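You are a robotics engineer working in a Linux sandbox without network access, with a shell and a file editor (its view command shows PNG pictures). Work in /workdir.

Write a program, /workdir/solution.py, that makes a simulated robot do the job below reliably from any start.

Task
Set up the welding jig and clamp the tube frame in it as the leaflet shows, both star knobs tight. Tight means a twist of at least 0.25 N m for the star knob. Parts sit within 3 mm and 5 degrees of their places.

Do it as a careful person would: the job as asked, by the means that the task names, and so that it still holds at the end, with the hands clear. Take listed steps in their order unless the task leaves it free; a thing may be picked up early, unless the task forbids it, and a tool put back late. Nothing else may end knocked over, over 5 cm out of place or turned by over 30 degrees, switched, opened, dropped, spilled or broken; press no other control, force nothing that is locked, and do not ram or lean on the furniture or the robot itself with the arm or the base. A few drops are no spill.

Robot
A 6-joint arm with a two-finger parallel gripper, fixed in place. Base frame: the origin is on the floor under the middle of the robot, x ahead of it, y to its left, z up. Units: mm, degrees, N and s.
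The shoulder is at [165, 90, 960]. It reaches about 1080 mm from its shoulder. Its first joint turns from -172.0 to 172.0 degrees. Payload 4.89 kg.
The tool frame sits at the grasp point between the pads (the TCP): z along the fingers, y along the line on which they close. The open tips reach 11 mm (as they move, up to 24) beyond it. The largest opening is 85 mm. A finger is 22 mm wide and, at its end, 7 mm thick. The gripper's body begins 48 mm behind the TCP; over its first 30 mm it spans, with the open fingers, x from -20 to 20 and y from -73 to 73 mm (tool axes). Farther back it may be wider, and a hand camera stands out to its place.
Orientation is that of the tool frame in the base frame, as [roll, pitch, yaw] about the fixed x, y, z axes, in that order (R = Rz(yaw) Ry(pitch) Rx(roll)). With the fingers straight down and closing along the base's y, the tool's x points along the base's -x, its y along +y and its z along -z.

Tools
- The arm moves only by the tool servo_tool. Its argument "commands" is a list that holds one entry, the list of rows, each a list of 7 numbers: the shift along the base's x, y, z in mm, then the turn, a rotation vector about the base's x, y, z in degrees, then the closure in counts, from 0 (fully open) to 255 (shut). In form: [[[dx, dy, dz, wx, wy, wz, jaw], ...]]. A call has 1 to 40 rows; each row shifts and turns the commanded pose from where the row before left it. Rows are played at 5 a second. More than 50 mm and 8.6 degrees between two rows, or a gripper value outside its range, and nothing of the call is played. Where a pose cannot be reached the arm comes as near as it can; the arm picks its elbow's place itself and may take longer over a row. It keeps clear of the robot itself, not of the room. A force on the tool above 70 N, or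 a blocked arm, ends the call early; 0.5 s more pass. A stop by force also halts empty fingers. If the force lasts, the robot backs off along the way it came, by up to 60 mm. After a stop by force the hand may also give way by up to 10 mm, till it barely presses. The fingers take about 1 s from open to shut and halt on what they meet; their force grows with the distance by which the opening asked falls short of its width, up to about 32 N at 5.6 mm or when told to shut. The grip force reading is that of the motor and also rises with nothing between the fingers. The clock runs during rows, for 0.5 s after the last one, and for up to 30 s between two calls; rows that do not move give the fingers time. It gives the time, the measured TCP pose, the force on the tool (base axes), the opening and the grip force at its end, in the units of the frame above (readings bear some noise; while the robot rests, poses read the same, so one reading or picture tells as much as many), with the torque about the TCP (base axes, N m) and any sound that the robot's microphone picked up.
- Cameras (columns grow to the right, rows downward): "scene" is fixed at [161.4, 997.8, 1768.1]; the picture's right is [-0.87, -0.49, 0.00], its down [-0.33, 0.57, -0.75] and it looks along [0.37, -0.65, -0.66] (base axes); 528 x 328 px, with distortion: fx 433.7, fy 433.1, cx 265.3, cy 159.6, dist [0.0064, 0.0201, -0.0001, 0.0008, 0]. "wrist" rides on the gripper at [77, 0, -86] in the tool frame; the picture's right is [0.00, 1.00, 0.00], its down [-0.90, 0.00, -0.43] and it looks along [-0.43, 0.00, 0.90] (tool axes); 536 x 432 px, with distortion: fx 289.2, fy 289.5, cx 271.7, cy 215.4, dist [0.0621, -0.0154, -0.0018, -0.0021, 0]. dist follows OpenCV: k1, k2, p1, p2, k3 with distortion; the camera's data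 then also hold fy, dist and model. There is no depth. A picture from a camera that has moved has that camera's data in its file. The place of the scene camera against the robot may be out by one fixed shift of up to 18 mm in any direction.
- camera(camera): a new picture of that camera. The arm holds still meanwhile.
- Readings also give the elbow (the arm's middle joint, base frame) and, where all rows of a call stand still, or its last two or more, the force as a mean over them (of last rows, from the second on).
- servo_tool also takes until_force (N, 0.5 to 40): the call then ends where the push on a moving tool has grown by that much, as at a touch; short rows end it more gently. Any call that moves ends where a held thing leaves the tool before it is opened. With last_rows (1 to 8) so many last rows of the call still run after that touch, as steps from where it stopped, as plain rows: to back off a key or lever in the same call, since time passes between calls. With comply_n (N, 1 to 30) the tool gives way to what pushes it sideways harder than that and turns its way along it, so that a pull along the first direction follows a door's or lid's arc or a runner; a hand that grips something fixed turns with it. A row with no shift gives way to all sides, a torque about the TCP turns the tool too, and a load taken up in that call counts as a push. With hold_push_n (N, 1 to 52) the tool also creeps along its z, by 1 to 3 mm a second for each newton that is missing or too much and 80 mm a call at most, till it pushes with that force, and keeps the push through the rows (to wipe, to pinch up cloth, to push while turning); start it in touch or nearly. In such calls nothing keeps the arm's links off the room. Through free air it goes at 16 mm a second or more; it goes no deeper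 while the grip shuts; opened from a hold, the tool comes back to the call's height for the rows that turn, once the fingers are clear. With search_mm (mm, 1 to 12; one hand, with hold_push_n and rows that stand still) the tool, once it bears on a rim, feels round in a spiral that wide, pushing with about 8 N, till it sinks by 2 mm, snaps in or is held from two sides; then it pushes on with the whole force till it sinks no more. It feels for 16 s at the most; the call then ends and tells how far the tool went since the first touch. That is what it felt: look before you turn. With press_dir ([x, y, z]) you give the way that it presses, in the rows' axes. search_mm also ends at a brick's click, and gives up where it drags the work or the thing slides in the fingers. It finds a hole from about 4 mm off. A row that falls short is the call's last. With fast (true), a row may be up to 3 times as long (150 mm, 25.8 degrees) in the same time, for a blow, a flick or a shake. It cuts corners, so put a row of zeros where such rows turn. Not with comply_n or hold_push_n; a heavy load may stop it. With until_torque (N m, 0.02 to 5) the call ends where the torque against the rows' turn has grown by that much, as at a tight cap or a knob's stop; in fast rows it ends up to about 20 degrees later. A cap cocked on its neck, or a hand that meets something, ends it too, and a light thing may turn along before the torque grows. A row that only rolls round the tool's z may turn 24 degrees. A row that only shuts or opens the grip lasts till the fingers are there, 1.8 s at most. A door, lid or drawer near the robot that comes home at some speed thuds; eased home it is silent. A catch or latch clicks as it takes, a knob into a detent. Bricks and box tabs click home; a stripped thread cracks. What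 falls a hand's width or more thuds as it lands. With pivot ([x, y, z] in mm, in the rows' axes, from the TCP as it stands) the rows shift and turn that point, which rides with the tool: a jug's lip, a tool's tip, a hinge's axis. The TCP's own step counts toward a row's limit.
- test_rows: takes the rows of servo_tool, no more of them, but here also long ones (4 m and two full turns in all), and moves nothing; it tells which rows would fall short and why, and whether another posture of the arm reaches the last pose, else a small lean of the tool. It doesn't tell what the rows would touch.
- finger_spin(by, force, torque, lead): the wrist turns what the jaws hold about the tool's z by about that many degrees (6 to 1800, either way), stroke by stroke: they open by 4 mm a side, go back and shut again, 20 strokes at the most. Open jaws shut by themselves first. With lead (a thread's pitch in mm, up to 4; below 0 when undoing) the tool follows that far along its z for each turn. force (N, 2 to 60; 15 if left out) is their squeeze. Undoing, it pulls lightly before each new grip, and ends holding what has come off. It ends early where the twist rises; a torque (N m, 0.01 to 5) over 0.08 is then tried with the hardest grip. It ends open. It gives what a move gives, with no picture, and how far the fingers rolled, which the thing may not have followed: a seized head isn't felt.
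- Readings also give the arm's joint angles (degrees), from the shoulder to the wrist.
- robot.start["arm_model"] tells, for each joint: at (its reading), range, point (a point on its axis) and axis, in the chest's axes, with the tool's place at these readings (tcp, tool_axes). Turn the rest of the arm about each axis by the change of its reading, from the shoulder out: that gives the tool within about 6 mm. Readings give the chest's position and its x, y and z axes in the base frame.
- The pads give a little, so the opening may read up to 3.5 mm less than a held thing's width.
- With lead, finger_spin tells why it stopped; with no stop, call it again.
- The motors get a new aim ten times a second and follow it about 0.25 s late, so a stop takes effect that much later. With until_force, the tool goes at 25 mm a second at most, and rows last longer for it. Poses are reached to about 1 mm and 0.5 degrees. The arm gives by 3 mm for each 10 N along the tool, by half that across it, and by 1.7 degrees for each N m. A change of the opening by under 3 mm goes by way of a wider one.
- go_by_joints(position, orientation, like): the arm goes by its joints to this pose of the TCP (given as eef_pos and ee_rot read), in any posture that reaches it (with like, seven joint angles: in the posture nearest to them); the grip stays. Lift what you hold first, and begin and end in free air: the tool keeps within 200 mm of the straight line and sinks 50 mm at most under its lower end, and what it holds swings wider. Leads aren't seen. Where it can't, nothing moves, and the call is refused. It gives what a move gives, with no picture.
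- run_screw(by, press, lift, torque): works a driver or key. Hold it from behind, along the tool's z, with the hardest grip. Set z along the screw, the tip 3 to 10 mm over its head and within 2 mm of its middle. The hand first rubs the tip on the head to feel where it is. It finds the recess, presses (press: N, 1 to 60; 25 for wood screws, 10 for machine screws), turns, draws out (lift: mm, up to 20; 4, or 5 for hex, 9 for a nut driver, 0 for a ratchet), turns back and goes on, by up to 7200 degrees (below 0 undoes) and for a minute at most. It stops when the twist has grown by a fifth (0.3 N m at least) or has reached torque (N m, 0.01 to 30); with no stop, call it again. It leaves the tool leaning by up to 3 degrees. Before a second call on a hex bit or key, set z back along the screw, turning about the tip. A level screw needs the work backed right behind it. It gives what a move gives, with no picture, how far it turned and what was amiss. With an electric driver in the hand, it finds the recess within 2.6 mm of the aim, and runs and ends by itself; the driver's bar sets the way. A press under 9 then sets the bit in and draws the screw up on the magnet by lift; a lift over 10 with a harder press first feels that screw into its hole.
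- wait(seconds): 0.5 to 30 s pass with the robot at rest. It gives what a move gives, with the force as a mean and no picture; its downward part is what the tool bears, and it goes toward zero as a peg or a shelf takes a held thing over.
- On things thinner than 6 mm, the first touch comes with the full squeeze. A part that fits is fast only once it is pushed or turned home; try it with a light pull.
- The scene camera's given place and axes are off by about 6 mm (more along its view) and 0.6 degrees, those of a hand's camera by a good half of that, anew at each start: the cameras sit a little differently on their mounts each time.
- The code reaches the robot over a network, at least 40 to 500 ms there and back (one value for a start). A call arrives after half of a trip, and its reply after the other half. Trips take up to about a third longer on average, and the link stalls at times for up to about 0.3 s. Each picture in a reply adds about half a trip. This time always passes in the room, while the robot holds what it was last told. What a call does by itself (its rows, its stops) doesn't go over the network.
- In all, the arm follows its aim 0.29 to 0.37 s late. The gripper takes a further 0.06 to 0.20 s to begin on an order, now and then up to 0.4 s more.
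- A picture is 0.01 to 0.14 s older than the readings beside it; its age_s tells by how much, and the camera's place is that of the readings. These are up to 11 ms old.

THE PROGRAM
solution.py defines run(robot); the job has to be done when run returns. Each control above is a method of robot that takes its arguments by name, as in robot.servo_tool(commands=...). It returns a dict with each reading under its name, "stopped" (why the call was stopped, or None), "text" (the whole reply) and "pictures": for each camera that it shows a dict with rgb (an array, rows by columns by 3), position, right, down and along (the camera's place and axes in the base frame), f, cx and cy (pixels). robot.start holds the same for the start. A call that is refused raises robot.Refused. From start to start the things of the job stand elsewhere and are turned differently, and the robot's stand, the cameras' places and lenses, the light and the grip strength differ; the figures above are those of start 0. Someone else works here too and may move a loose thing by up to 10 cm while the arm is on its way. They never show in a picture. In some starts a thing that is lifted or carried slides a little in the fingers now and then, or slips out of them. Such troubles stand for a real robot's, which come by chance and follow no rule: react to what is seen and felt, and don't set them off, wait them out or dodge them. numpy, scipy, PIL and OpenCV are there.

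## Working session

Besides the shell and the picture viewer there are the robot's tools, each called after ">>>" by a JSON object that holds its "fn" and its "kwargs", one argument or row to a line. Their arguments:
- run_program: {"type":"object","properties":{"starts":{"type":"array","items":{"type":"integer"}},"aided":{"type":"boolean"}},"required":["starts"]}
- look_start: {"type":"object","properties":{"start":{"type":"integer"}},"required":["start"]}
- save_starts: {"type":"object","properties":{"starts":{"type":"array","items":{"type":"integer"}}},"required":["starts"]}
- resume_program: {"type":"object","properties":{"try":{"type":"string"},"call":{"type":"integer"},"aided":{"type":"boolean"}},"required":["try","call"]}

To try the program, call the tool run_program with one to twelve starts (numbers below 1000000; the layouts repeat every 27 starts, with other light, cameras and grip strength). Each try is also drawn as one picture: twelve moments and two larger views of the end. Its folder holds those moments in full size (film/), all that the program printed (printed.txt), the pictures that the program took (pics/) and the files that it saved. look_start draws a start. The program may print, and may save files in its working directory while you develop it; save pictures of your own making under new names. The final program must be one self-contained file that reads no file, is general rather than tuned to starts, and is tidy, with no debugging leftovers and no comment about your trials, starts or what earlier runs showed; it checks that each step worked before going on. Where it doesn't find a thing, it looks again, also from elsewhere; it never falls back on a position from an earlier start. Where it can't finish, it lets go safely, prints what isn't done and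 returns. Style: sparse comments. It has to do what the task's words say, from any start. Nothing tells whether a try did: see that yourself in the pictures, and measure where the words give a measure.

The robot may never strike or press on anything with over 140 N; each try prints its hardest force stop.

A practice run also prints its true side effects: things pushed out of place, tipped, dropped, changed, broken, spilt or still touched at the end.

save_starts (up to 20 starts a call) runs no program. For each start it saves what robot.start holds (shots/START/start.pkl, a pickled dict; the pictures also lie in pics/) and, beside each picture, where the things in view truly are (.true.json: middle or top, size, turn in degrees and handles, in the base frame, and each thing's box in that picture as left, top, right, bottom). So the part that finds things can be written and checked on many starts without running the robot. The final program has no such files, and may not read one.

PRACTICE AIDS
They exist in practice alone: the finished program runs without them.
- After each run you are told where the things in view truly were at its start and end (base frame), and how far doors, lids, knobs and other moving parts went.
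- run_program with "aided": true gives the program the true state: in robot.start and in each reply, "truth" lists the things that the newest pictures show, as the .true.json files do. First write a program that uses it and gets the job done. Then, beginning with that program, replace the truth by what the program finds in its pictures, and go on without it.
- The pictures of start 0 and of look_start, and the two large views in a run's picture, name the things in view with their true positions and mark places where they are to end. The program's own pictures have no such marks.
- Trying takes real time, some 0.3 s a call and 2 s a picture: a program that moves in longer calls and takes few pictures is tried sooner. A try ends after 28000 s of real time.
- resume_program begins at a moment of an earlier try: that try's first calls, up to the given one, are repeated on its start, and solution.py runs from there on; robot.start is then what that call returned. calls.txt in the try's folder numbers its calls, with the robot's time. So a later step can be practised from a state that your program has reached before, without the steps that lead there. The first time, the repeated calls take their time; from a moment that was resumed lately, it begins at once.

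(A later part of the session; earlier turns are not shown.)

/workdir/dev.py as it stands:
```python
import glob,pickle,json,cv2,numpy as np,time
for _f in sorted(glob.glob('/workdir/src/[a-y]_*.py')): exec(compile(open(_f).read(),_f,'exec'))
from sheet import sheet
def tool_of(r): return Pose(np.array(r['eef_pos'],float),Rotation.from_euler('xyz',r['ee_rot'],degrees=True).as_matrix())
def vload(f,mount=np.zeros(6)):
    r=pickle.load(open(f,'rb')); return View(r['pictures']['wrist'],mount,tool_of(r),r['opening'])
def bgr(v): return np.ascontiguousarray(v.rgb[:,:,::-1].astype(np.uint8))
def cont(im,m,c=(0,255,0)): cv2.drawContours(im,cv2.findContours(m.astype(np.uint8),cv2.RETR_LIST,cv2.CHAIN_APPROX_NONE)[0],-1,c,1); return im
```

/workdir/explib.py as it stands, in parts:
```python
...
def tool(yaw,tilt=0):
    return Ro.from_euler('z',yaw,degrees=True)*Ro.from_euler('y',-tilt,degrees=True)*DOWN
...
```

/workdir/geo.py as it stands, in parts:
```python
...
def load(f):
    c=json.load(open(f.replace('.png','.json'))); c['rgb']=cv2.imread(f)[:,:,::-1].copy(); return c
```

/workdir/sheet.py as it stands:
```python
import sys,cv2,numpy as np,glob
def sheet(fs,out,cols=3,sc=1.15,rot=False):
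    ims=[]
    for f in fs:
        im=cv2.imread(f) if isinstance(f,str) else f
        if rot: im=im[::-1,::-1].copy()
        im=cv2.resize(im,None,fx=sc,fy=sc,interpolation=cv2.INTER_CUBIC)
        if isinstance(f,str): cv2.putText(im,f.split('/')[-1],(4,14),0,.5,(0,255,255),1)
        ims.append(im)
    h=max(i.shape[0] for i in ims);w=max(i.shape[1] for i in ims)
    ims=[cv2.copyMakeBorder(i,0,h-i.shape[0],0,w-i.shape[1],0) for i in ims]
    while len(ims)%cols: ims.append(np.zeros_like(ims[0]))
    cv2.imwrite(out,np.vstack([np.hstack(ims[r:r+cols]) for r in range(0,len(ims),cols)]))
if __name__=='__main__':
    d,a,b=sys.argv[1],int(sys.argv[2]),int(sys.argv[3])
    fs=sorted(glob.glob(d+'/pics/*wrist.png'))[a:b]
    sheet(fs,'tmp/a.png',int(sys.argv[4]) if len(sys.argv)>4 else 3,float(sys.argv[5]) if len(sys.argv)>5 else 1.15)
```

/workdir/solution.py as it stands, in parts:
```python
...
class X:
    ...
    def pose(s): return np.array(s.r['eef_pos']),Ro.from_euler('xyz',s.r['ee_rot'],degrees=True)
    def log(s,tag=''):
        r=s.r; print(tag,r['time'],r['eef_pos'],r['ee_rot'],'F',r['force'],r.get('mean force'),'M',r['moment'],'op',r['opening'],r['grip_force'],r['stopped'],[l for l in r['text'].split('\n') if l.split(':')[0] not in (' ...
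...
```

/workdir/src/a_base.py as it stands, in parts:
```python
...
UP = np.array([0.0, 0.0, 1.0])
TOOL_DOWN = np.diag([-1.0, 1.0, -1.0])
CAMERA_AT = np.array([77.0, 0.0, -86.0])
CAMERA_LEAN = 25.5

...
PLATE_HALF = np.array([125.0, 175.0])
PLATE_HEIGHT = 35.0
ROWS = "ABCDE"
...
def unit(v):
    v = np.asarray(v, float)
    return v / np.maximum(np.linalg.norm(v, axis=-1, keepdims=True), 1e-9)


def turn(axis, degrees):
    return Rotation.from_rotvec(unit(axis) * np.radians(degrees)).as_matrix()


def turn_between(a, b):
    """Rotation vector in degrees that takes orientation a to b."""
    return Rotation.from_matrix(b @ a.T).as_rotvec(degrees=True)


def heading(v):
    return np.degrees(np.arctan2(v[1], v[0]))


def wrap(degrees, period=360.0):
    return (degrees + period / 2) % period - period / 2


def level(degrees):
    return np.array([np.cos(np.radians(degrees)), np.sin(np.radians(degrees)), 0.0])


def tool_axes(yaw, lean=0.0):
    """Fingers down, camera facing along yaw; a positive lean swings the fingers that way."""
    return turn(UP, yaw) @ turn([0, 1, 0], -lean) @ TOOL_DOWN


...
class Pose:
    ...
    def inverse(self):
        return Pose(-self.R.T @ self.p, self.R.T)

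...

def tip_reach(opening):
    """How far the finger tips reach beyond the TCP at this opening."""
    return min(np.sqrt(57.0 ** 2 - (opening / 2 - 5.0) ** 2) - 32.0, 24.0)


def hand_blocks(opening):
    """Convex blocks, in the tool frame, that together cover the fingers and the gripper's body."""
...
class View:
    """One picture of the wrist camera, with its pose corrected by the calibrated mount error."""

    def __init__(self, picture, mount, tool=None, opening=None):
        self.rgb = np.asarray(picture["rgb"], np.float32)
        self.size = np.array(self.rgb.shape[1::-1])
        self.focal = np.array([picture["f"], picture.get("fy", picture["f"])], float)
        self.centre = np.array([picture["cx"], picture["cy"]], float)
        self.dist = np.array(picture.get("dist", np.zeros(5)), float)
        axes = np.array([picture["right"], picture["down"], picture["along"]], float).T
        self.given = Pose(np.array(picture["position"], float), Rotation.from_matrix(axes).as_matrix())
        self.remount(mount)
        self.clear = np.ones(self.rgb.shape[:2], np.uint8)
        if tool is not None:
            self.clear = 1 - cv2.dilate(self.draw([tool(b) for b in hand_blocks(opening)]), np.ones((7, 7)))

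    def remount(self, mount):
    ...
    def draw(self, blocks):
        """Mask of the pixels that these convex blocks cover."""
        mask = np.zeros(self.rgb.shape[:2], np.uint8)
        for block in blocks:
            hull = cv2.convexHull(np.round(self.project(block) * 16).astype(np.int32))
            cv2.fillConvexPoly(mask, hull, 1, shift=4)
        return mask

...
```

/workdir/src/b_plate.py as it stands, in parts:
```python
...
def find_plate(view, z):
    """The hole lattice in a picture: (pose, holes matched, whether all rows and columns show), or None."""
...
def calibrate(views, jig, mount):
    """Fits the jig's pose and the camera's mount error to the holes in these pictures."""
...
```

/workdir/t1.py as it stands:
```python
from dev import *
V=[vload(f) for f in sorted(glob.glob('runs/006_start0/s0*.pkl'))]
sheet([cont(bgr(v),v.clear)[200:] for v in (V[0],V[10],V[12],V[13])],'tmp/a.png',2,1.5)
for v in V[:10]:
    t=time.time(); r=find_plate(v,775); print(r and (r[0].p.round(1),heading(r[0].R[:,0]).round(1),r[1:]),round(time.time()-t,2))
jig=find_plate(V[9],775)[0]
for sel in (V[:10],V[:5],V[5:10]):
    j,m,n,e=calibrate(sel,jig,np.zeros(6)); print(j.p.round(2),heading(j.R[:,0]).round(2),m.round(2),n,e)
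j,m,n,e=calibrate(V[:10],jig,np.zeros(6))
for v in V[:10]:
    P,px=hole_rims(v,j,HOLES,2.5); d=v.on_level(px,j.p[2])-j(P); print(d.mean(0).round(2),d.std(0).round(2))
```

View /workdir/tmp/a.png

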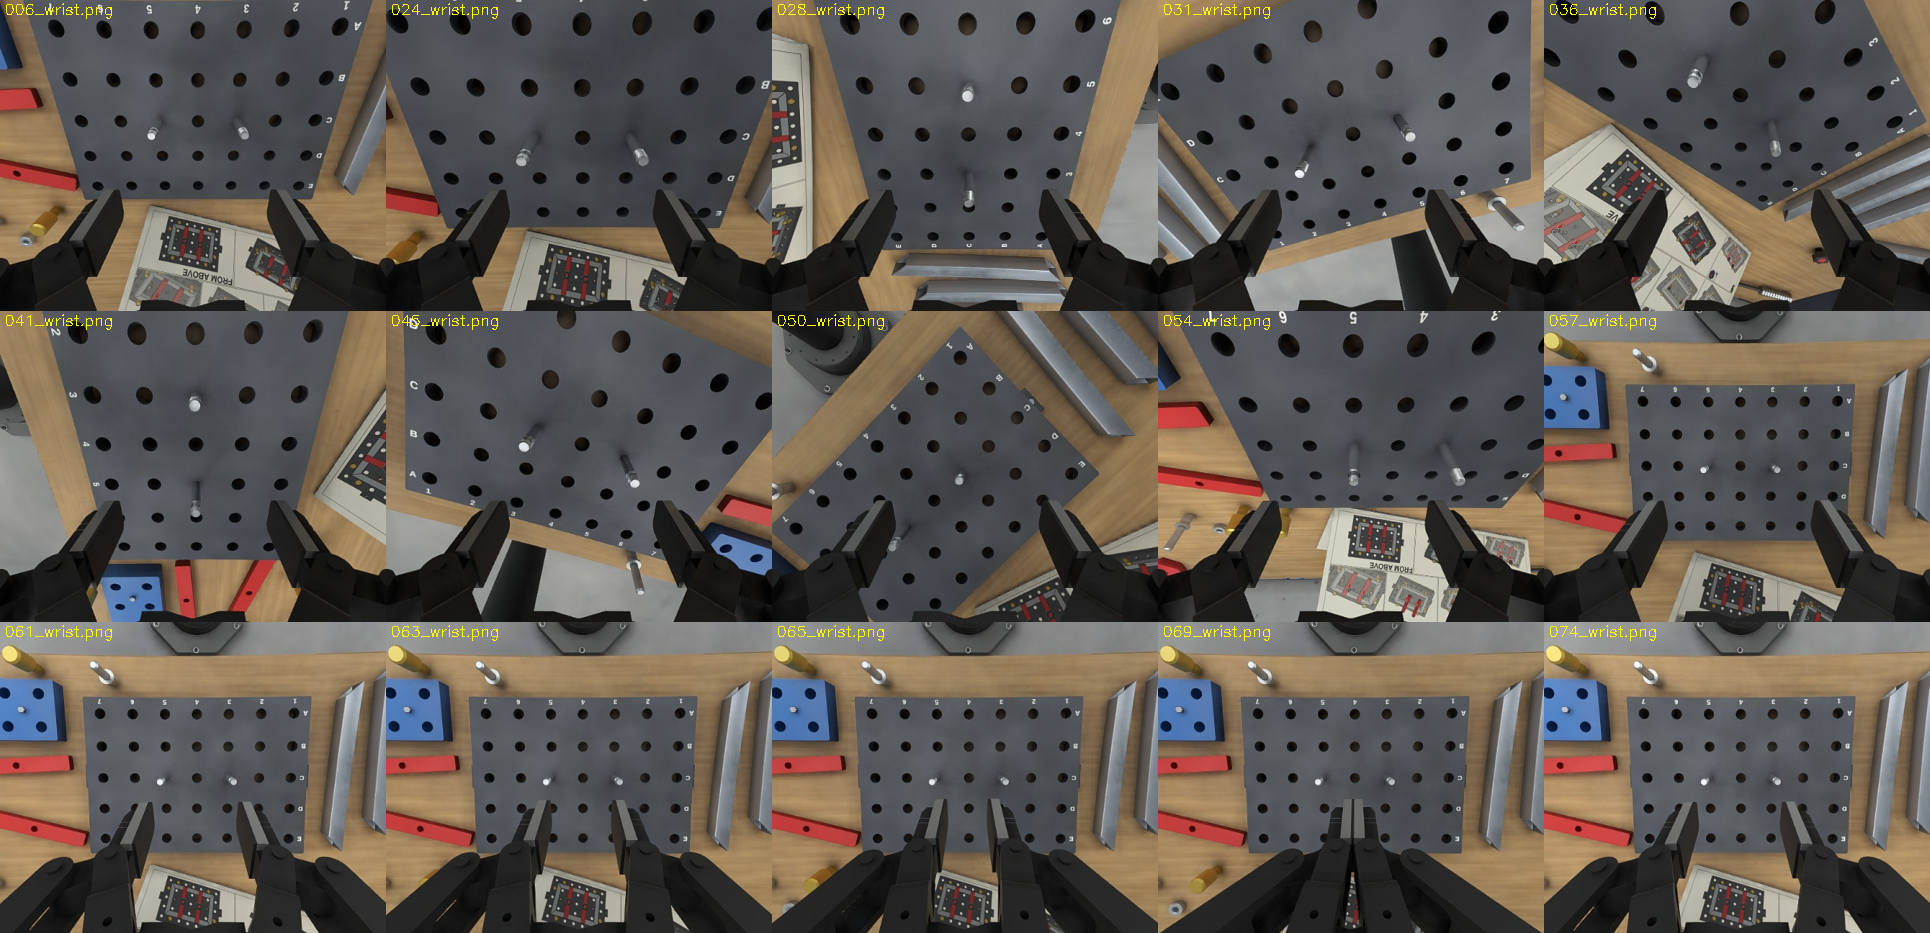

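```bash
cd /workdir; python3 - <<'E'
from dev import *
print(pickle.load(open('runs/006_start0/s001.pkl','rb')).keys())
A=[]
for i in range(40):
    r=pickle.load(open(f'shots/{i}/start.pkl','rb')); v=View(r['pictures']['wrist'],np.zeros(6)); m=tool_of(r).inverse()@v.given
    A.append(np.r_[m.p,np.degrees(np.arctan2(-m.R[0,2],m.R[2,2])),m.R[:,0]*57.3])
A=np.array(A);print(A.mean(0).round(2),A.std(0).round(2))
E
```

```text
dict_keys(['stopped', 'text', 'taken', 'pictures'])
[ 7.680e+01 -1.000e-02 -8.633e+01  2.550e+01 -1.000e-02  5.730e+01
  0.000e+00] [0.4  0.32 0.11 0.05 0.05 0.   0.06]
```

```bash
cd /workdir; python3 - <<'E'
import re
s=open('src/a_base.py').read()
s=s.replace('''CAMERA_AT = np.array([77.0, 0.0, -86.0])
''','''CAMERA_AT = np.array([76.8, 0.0, -86.3])
''')
s=s.replace("def __init__(self, picture, mount, tool=None, opening=None):","def __init__(self, picture, mount, opening):")
s=s.replace('''        self.clear = np.ones(self.rgb.shape[:2], np.uint8)
        if tool is not None:
            self.clear = 1 - cv2.dilate(self.draw([tool(b) for b in hand_blocks(opening)]), np.ones((7, 7)))
''','''        self.tool = self.given @ CAMERA.inverse()
        self.clear = 1 - cv2.dilate(self.draw([self.tool(b) for b in hand_blocks(opening)]), np.ones((7, 7)))
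''')
s=s.replace('''def tip_reach(''','''CAMERA = Pose(CAMERA_AT, turn([0, 1, 0], -CAMERA_LEAN) @ turn(UP, 90))


def tip_reach(''')
open('src/a_base.py','w').write(s)
s=open('dev.py').read()
s=s[:s.index('def vload')]+'''def pload(f):
    c=json.load(open(f.replace('.png','.json'))); c['rgb']=cv2.imread(f)[:,:,::-1].copy(); return c
def vload(f,mount=np.zeros(6),opening=85): return View(pload(f),mount,opening)
def wr(d): return sorted(glob.glob(f'runs/{d}/pics/*wrist.png'))
'''+s[s.index('def bgr'):]
open('dev.py','w').write(s)
s=open('t1.py').read()
s=s.replace("V=[vload(f) for f in sorted(glob.glob('runs/006_start0/s0*.pkl'))]","V=[vload(f,opening=o) for f,o in zip(wr('006_start0')[1:],[85]*10+[52.7,38.3,24.7,0])]\nfor v in V[:10]: print(v.tool.p.round(2))")
open('t1.py','w').write(s)
E
python3 t1.py; grep wait runs/006_start0/printed.txt | cut -c1-45 | sed -n '3p;10,20p'
```

```text
[749.81  -2.24 949.01]
[749.33  -0.92 891.42]
[ 7.5084e+02 -8.2000e-01  8.9897e+02]
[750.35  -1.24 898.66]
[ 7.5005e+02 -2.2000e-01  9.1945e+02]
[751.3   -0.95 899.44]
[ 7.498e+02 -8.600e-01  8.991e+02]
[761.63  51.52 931.11]
[700.34 -50.34 898.82]
[ 7.5958e+02 -7.4000e-01  9.9871e+02]
(array([7.494e+02, 6.000e-01, 7.699e+02]), np.float64(0.3), (30, np.True_)) 0.41
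(array([ 7.499e+02, -4.000e-01,  7.697e+02]), np.float64(0.4), (26, np.True_)) 0.36
(array([749.2,  48.3, 771.7]), np.float64(0.5), (26, np.True_)) 0.62
(array([750.3,  -1.4, 769. ]), np.float64(0.2), (28, np.True_)) 0.38
(array([748.6,  49.6, 769.7]), np.float64(0.4), (23, False)) 0.26
(array([ 7.512e+02, -2.000e-01,  7.701e+02]), np.float64(0.2), (25, np.False_)) 0.26
(array([750.4,  -1.4, 769.4]), np.float64(0.2), (28, np.True_)) 0.27
(array([750.4,   1.5, 769.6]), np.float64(0.2), (24, False)) 0.21
(array([7.494e+02, 4.000e-01, 7.708e+02]), np.float64(0.6), (25, np.True_)) 0.23
(array([748.6,   1.1, 772.6]), np.float64(0.3), (29, np.True_)) 0.24
[ 7.5051e+02 -3.6000e-01  7.7176e+02] 0.07 [ 1.61 -0.47 -1.24 -0.25 -0.51  0.14] [30, 25, 23, 27, 24, 23, 26, 24, 25, 29] 0.18776225734761143
[ 7.5057e+02 -3.8000e-01  7.7107e+02] 0.29 [ 1.35 -0.71 -0.59 -0.23 -0.41 -0.06] [30, 25, 23, 27, 24] 0.15788994805411685
[ 7.5036e+02 -3.6000e-01  7.7198e+02] 0.08 [ 1.31 -0.17 -1.43 -0.2  -0.48  0.14] [23, 26, 24, 25, 29] 0.12668877738245474
[-0.04 -0.02  0.  ] [0.08 0.09 0.  ]
[ 0.19 -0.26  0.  ] [0.1  0.08 0.  ]
[0.04 0.18 0.  ] [0.08 0.14 0.  ]
[0.14 0.05 0.  ] [0.06 0.1  0.  ]
[-0.14 -0.06  0.  ] [0.07 0.07 0.  ]
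[ 0.04 -0.14  0.  ] [0.09 0.13 0.  ]
[-0.07 -0.04  0.  ] [0.07 0.12 0.  ]
[-0.01  0.12  0.  ] [0.08 0.09 0.  ]
[-0.   0.2  0. ] [0.11 0.13 0.  ]
[-0.2  -0.04  0.  ] [0.06 0.07 0.  ]
   wait 7.0 [749.4, -2.0, 949.1] [-180.0, 0.0
   wait 23.1 [748.8, -0.4, 891.3] [-180.0, 0.
   wait 27.9 [750.3, -0.5, 898.6] [179.9, 0.1
   wait 32.2 [750.0, -0.8, 898.5] [179.8, 0.1
   wait 39.8 [749.8, 0.0, 919.6] [-179.8, 15.
   wait 46.5 [750.8, -0.6, 899.2] [-179.8, 0.
   wait 50.8 [749.4, -0.5, 899.3] [180.0, 0.1
   wait 58.5 [761.1, 51.7, 931.2] [179.8, -20
   wait 62.5 [700.1, -50.0, 898.7] [179.8, 19
   wait 66.2 [759.2, -0.5, 998.8] [179.7, -19
```

View /workdir/tmp/a.png

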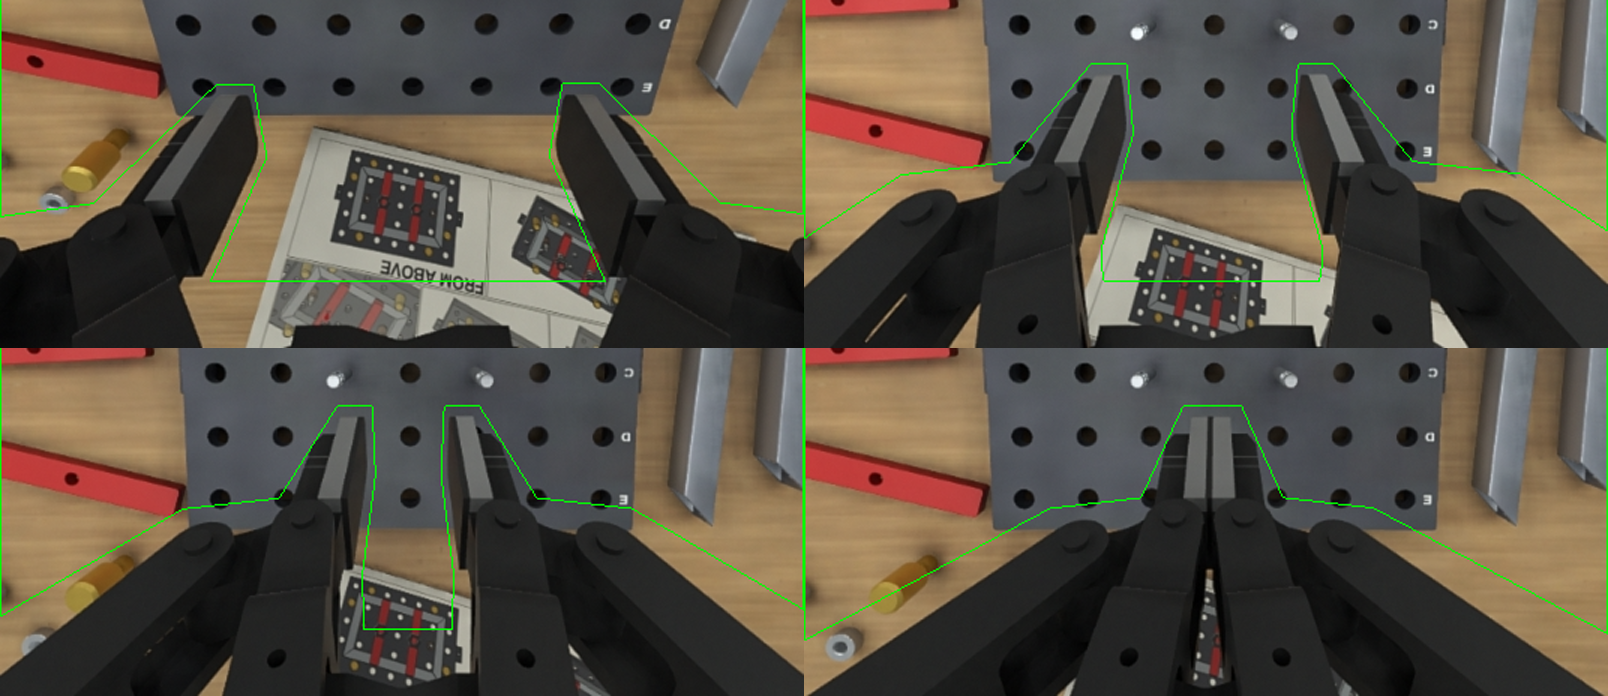

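```bash
cd /workdir
sed -i 's/^PLATE_HEIGHT = 35.0/PLATE_HEIGHT = 32.0/' src/a_base.py
cat > src/m_arm.py <<'E'

class Arm:
    """Moves the tool, keeps track of its pose and takes pictures."""

    ROLL_LIMIT = 168.0

    def __init__(self, robot):
        self.robot = robot
        self.mount = np.zeros(6)
        self.bias = np.zeros(3)
        self.jaw = 0.0
        self.note(robot.start)
        self.aim = self.pose
        model = robot.start["arm_model"]
        base, shoulder, _, elbow, wrist1, wrist2, wrist3 = np.array(model["point"], float)
        side, along = np.array(model["axis"][1], float), np.array(model["tool_axes"][2], float)
        span = lambda v: np.linalg.norm(v - side * (v @ side))
        self.base = base + robot.start["chest position"]
        self.links = span(elbow - shoulder), span(wrist1 - elbow)
        self.side_offset = (wrist2 - base) @ side
        self.hand_length = (model["tcp"] - wrist2) @ along
        self.wrist_length = np.linalg.norm(wrist3 - wrist2 - along * ((wrist3 - wrist2) @ along))

    def note(self, reply):
        self.reply = reply
        self.pose = Pose(np.array(reply["eef_pos"], float) + self.bias,
                         Rotation.from_euler("xyz", reply["ee_rot"], degrees=True).as_matrix())
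        self.opening = float(reply["opening"])
        self.force = np.array(reply.get("mean force") or reply["force"], float)
        return reply

    def wrist(self, p, along):
        """For a tool at p pointing along: the fifth joint's axis, the wrist's place from the shoulder, the side axis."""
        centre = p - self.hand_length * along - self.base
        radius = max(np.hypot(*centre[:2]), self.side_offset + 1)
        side = level(heading(centre) - np.degrees(np.arcsin(self.side_offset / radius)) + 90)
        axis = unit(np.cross(along, side))
        return axis, centre - self.wrist_length * axis - self.side_offset * side, side

    def roll(self, pose):
        """The last joint's angle at this pose."""
        axis = self.wrist(pose.p, pose.R[:, 2])[0]
        return np.degrees(np.arctan2(axis @ pose.R[:, 1], -axis @ pose.R[:, 0]))

    def stretch(self, pose):
        """The share of its full length to which the arm is stretched at this pose."""
        return np.linalg.norm(self.wrist(pose.p, pose.R[:, 2])[1]) / sum(self.links)

    def reaches(self, pose, limit=0.99):
        _, wrist, side = self.wrist(pose.p, pose.R[:, 2])
        outward = np.cross(side, UP) @ wrist
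        return (self.stretch(pose) < limit and outward > 220 and abs(side @ pose.R[:, 2]) < 0.85
                and abs(self.roll(pose)) < self.ROLL_LIMIT)

    def path(self, start, goal, step=45.0, swing=8.0):
        """Poses from start to goal: straight in space, with the last joint turning evenly within its range."""
        rolls = self.roll(start), self.roll(goal)

        def at(t):
            p = start.p + t * (goal.p - start.p)
            along = unit((1 - t) * start.R[:, 2] + t * goal.R[:, 2])
            x = turn(along, rolls[0] + t * (rolls[1] - rolls[0])) @ -self.wrist(p, along)[0]
            return Pose(p, np.c_[x, np.cross(along, x), along])

        probes = [at(t) for t in np.linspace(0, 1, 9)]
        angle = 8 * max(np.linalg.norm(turn_between(a.R, b.R)) for a, b in zip(probes, probes[1:]))
        count = int(max(np.linalg.norm(goal.p - start.p) / step, angle / swing)) + 1
        return [at((i + 1) / count) for i in range(count)]

    def play(self, poses, rest=0, **options):
        """Runs through these poses; returns why the arm stopped early, or None."""
        poses = list(poses) + [poses[-1]] * rest
        for first in range(0, len(poses), 40):
            chunk = poses[first:first + 40]
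            rows = [np.r_[b.p - a.p, turn_between(a.R, b.R), self.jaw].tolist()
                    for a, b in zip([self.aim] + chunk, chunk)]
            reply = self.note(self.robot.servo_tool(commands=[rows], **options))
            if reply["stopped"] or np.linalg.norm(self.pose.p - chunk[-1].p) > 6:
                self.aim = self.pose
                return reply["stopped"] or "fell short"
            half_turn = Rotation.from_rotvec(turn_between(chunk[-1].R, self.pose.R) / 2, degrees=True)
            self.aim = Pose((chunk[-1].p + self.pose.p) / 2, half_turn.as_matrix() @ chunk[-1].R)
        return None

    def move(self, *goals, step=45.0, **options):
        poses = [self.aim]
        for goal in goals:
            poses += self.path(poses[-1], goal, step)
        return self.play(poses[1:], **options)

    def look(self):
        picture = self.robot.camera(camera="wrist")["pictures"]["wrist"]
        return View(picture, self.mount, self.opening)

    def facing(self, point):
        return heading(np.asarray(point) - self.base)


def camera_pose(target, distance, yaw, pitch):
    """Tool pose that puts target a little above the picture's middle, seen at pitch degrees from straight down."""
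    axes = tool_axes(yaw, pitch + 10 - CAMERA_LEAN)
    sight = level(yaw) * np.sin(np.radians(pitch)) - UP * np.cos(np.radians(pitch))
    return Pose(target - distance * sight - axes @ CAMERA_AT, axes)

E
cat > build.py <<'E'
import glob,sys
src=''.join(open(f).read() for f in sorted(glob.glob('/workdir/src/[a-y]_*.py')))
tail=sys.argv[1:] or ['src/z_run.py']
open('/workdir/solution.py','w').write(src+''.join(open(f).read() for f in tail))
E
cat > exp_survey.py <<'E'

def run(robot):
    import pickle
    arm=Arm(robot); log={'truth':[], 'tags':[]}
    cam=robot.camera
    def look(tag):
        r=cam(camera='wrist'); log['truth'].append(r.get('truth')); log['tags'].append(tag)
        return View(r['pictures']['wrist'],arm.mount,arm.opening)
    def go(p):
        s=arm.move(p)
        if s: print('stop',s,p.p.round(),arm.stretch(p),arm.roll(p))
    z=772.
    for az in (0,40,-40):
        go(Pose(arm.base*[1,1,0]+600*level(az)+1150*UP,tool_axes(az)))
        f=find_plate(look('over'),z)
        if f: break
    for i in range(3):
        jig=f[0]; yaw=heading(jig.R[:,0])
        go(camera_pose(jig.p,370,yaw,8))
        v=look('plate'); f=find_plate(v,jig.p[2])
        if f[2]: break
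    jig=f[0]; views=[v]; yaw=heading(jig.R[:,0]); face=arm.facing(jig.p)
    for dy,pitch,d in ((-140,20,260),(-70,45,250),(0,0,260),(70,45,250),(140,20,260),(0,50,260)):
        go(camera_pose(jig.p,d,face-10+dy,pitch)); views.append(look('cal'))
    jig,arm.mount,n,e=calibrate(views,jig,arm.mount); yaw=heading(jig.R[:,0])
    print(jig.p.round(2),round(yaw,2),arm.mount.round(2),n,round(e,3),(views[-1].tool.p-arm.pose.p).round(2),round(arm.roll(arm.pose),1),arm.reply['joint angles'][-1])
    log['jig']=(jig.p,yaw); log['mount']=arm.mount
    go(Pose(jig([0,0,270]),tool_axes(yaw,15))); look('leaf')
    for x,y in ((130,0),(130,260),(130,520),(-110,520),(-110,260),(-130,0),(-110,-260),(-110,-520),(130,-520),(130,-260)):
        t=jig([x,y,-32])
        for pitch in ((22,28,34,40,46,52) if x>0 else (10,16,22,28,34)):
            p=camera_pose(t,350,yaw+wrap(arm.facing(t)-yaw)*0.5,pitch)
            if arm.reaches(p): break
        go(p); look('survey')
    pickle.dump(log,open('log.pkl','wb'))
E
python3 build.py exp_survey.py
```

```text
(no output)
```

>>> {"fn": "run_program", "kwargs": {
  "starts": [5,7],
  "aided": true
}}

```text
start 5: the program ran to its end; ended at 51 s after 38 calls; force stops 0; side effects: none; picture: runs/008_start5/film.png
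truly, at the start (base frame, mm): stop pin middle [593.0, -524.0, 766.0], turned 113.0 degrees; stop pin middle [731.0, -254.0, 766.0], turned 9.0 degrees; stop pin middle [737.0, -312.0, 766.0], turned -49.0 degrees; stop pin middle [568.0, -33.0, 766.0], turned 22.0 degrees; stop pin middle [656.0, -573.0, 766.0], turned 77.0 degrees; stop pin middle [708.0, -382.0, 766.0], turned 35.0 degrees; long frame tube middle [706.0, 174.0, 752.0], turned 1.0 degrees; short frame tube middle [715.0, 322.0, 752.0], turned 172.0 degrees; locating pin middle [948.0, -430.0, 773.0], turned -80.0 degrees; hinge barrel middle [889.0, 12.0, 751.0], turned -22.0 degrees; bridge clamp middle [852.0, -342.0, 746.0], turned -13.0 degrees; thick washer middle [777.0, -557.0, 745.0], turned -176.0 degrees; long frame tube middle [837.0, 242.0, 752.0], turned -8.0 degrees; short frame tube middle [696.0, 421.0, 752.0], turned 25.0 degrees; locating pin middle [739.0, -520.0, 750.0], turned 51.0 degrees; hinge barrel middle [583.0, -219.0, 751.0], turned 43.0 degrees
truly, at the end (base frame, mm): stop pin middle [593.0, -524.0, 766.0], turned 113.0 degrees; stop pin middle [731.0, -254.0, 766.0], turned 9.0 degrees; stop pin middle [737.0, -312.0, 766.0], turned -49.0 degrees; stop pin middle [568.0, -33.0, 766.0], turned 22.0 degrees; stop pin middle [656.0, -573.0, 766.0], turned 77.0 degrees; stop pin middle [708.0, -382.0, 766.0], turned 35.0 degrees; long frame tube middle [706.0, 174.0, 752.0], turned 1.0 degrees; locating pin middle [948.0, -430.0, 773.0], turned -80.0 degrees; bridge clamp middle [852.0, -342.0, 746.0], turned -13.0 degrees; thick washer middle [777.0, -557.0, 745.0], turned -176.0 degrees; locating pin middle [739.0, -520.0, 750.0], turned 51.0 degrees; hinge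 barrel middle [583.0, -219.0, 751.0], turned 43.0 degrees; bridge clamp middle [792.0, -370.0, 746.0], turned -1.0 degrees; thick washer middle [856.0, -525.0, 745.0], turned -113.0 degrees; leaflet middle [1084.0, -81.0, 873.0], turned -97.0 degrees
[749.62 -49.52 772.43] -0.02 [1.94 1.52 3.34 0.   0.08 0.12] [33, 28, 23, 29, 25, 28, 27] 0.153 [ 0.01  0.39 -0.45] -1.5 -1.4

start 7: the program ran to its end; ended at 59 s after 40 calls; force stops 0; side effects: none; picture: runs/008_start7/film.png
truly, at the start (base frame, mm): stop pin middle [785.0, 31.0, 766.0], turned -151.0 degrees; stop pin middle [453.0, 122.0, 752.0], turned 93.0 degrees; stop pin middle [878.0, 46.0, 766.0], turned 16.0 degrees; stop pin middle [397.0, 227.0, 766.0], turned 169.0 degrees; stop pin middle [639.0, -27.0, 766.0], turned 91.0 degrees; stop pin middle [660.0, 429.0, 766.0], turned 63.0 degrees; long frame tube middle [316.0, 576.0, 752.0], turned -144.0 degrees; short frame tube middle [74.0, 619.0, 752.0], turned -14.0 degrees; locating pin middle [897.0, 291.0, 773.0], turned -166.0 degrees; hinge barrel middle [802.0, 412.0, 751.0], turned 19.0 degrees; bridge clamp middle [682.0, 151.0, 746.0], turned 51.0 degrees; thick washer middle [878.0, 168.0, 745.0], turned 112.0 degrees; long frame tube middle [263.0, 626.0, 752.0], turned 48.0 degrees; short frame tube middle [295.0, 765.0, 752.0], turned -146.0 degrees; locating pin middle [747.0, -30.0, 773.0], turned 16.0 degrees; hinge barrel middle [530.0, 542.0, 751.0], turned 151.0 degrees
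truly, at the end (base frame, mm): stop pin middle [785.0, 31.0, 766.0], turned -151.0 degrees; stop pin middle [453.0, 122.0, 752.0], turned 93.0 degrees; stop pin middle [878.0, 46.0, 766.0], turned 16.0 degrees; stop pin middle [397.0, 227.0, 766.0], turned 169.0 degrees; stop pin middle [639.0, -27.0, 766.0], turned 91.0 degrees; stop pin middle [660.0, 429.0, 766.0], turned 63.0 degrees; long frame tube middle [316.0, 576.0, 752.0], turned -144.0 degrees; short frame tube middle [74.0, 619.0, 752.0], turned -14.0 degrees; locating pin middle [897.0, 291.0, 773.0], turned -166.0 degrees; hinge barrel middle [802.0, 412.0, 751.0], turned 19.0 degrees; bridge clamp middle [682.0, 151.0, 746.0], turned 51.0 degrees; thick washer middle [878.0, 168.0, 745.0], turned 112.0 degrees; long frame tube middle [263.0, 626.0, 752.0], turned 48.0 degrees; short frame tube middle [295.0, 765.0, 752.0], turned -146.0 degrees; locating pin middle [747.0, -30.0, 773.0], turned 16.0 degrees; hinge barrel middle [530.0, 542.0, 751.0], turned 151.0 degrees
[460.52 389.02 772.35] 44.98 [-1.06 -2.46 -5.22  0.12  0.2   0.16] [33, 29, 24, 29, 25, 28, 27] 0.149 [0.66 0.04 0.26] -5.3 -5.3
```

```bash
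cd /workdir; ls runs | tail -2
```

```text
008_start5
008_start7
```

```bash
cd /workdir; python3 - <<'E'
from dev import *
sheet(wr('008_start7')[-11:]+wr('008_start7')[1:2],'tmp/a.png',4,0.9)
L=pickle.load(open('runs/008_start5/log.pkl','rb'))
seen={}
for t in L['truth']:
    for o in t or []: seen.setdefault(o['name'],o)
for o in seen.values(): print(o)
E
```

```text
{'name': 'stop pin', 'centre': [593.0, -524.0, 766.0], 'size': [25.0, 25.0, 52.0], 'yaw': 113.0, 'tilt': 0, 'foot_top_z': [740.0, 792.0]}
{'name': 'long frame tube', 'centre': [706.0, 174.0, 752.0], 'size': [274.0, 25.0, 25.0], 'yaw': 1.0, 'tilt': 0, 'foot_top_z': [740.0, 765.0]}
{'name': 'short frame tube', 'centre': [715.0, 322.0, 752.0], 'size': [174.0, 25.0, 25.0], 'yaw': 172.0, 'tilt': 0, 'foot_top_z': [740.0, 765.0]}
{'name': 'locating pin', 'centre': [948.0, -430.0, 773.0], 'size': [22.0, 22.0, 66.0], 'yaw': -80.0, 'tilt': 0, 'foot_top_z': [740.0, 806.0]}
{'name': 'hinge barrel', 'centre': [889.0, 12.0, 751.0], 'size': [23.0, 23.0, 22.0], 'yaw': -22.0, 'tilt': 0, 'foot_top_z': [740.0, 762.0]}
{'name': 'bridge clamp', 'centre': [852.0, -342.0, 746.0], 'size': [25.0, 170.0, 12.0], 'yaw': -13.0, 'tilt': 0, 'foot_top_z': [740.0, 752.0]}
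{'name': 'thick washer', 'centre': [777.0, -557.0, 745.0], 'size': [24.0, 24.0, 10.0], 'yaw': -176.0, 'tilt': 0, 'foot_top_z': [740.0, 750.0]}
```

View /workdir/tmp/a.png

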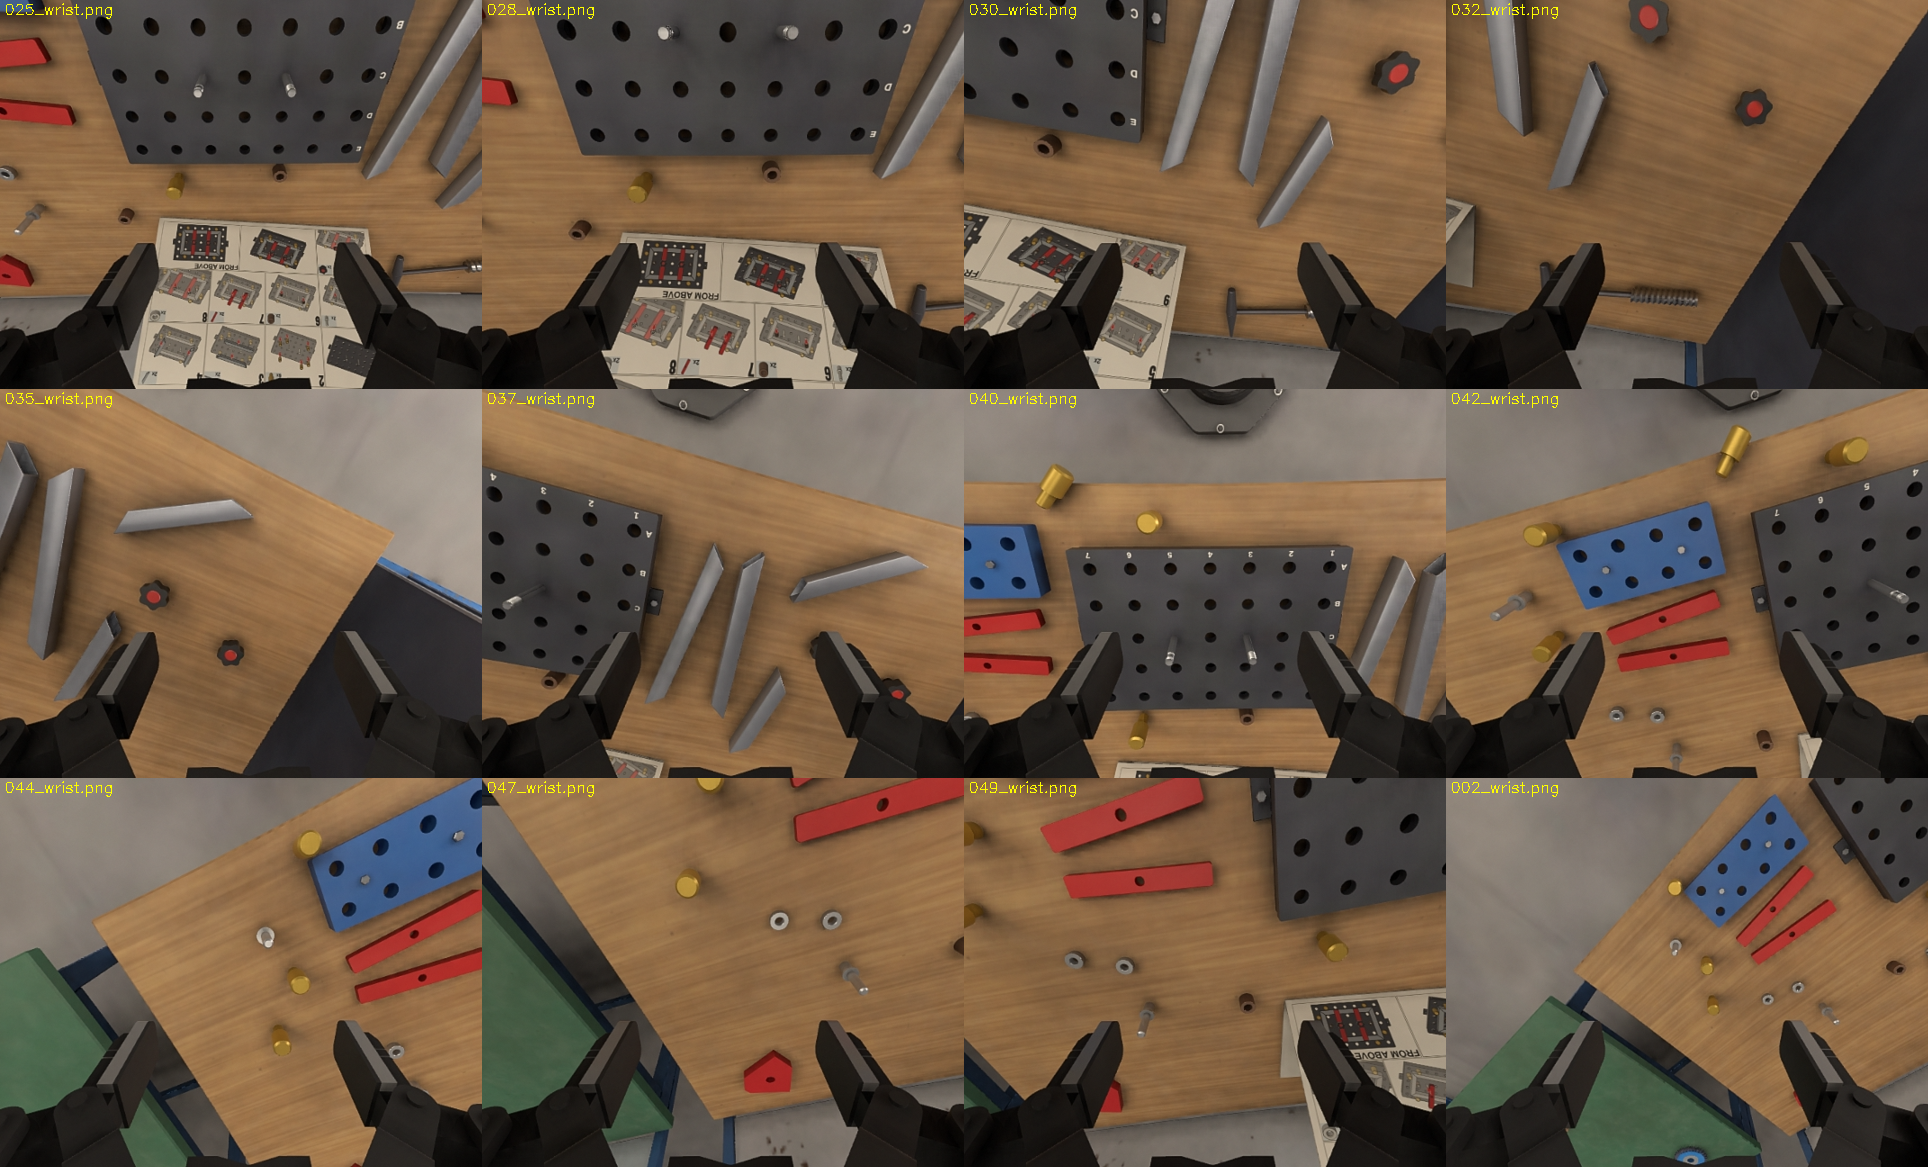

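```bash
cd /workdir; python3 - <<'E'
import pickle
L=pickle.load(open('runs/008_start5/log.pkl','rb'))
print([None if t is None else (len(t),sum('box' in o for o in t)) for t in L['truth']])
print([o['name'] for o in L['truth'][-1]])
E
sed -i "s/go(Pose(jig(\[0,0,270\]),tool_axes(yaw,15))); look('leaf')/go(Pose(jig([50,0,270]),tool_axes(yaw,30))); look('leaf')/" exp_survey.py; python3 build.py exp_survey.py
```

```text
[(16, 0), (16, 0), (16, 0), (16, 0), (16, 0), (16, 0), (16, 0), (16, 0), (16, 0), (16, 0), (16, 0), (16, 0), (16, 0), (16, 0), (16, 0), (16, 0), (16, 0), (16, 0), (16, 0)]
['stop pin', 'stop pin', 'stop pin', 'stop pin', 'stop pin', 'stop pin', 'long frame tube', 'short frame tube', 'locating pin', 'hinge barrel', 'bridge clamp', 'thick washer', 'long frame tube', 'short frame tube', 'locating pin', 'hinge barrel']
```

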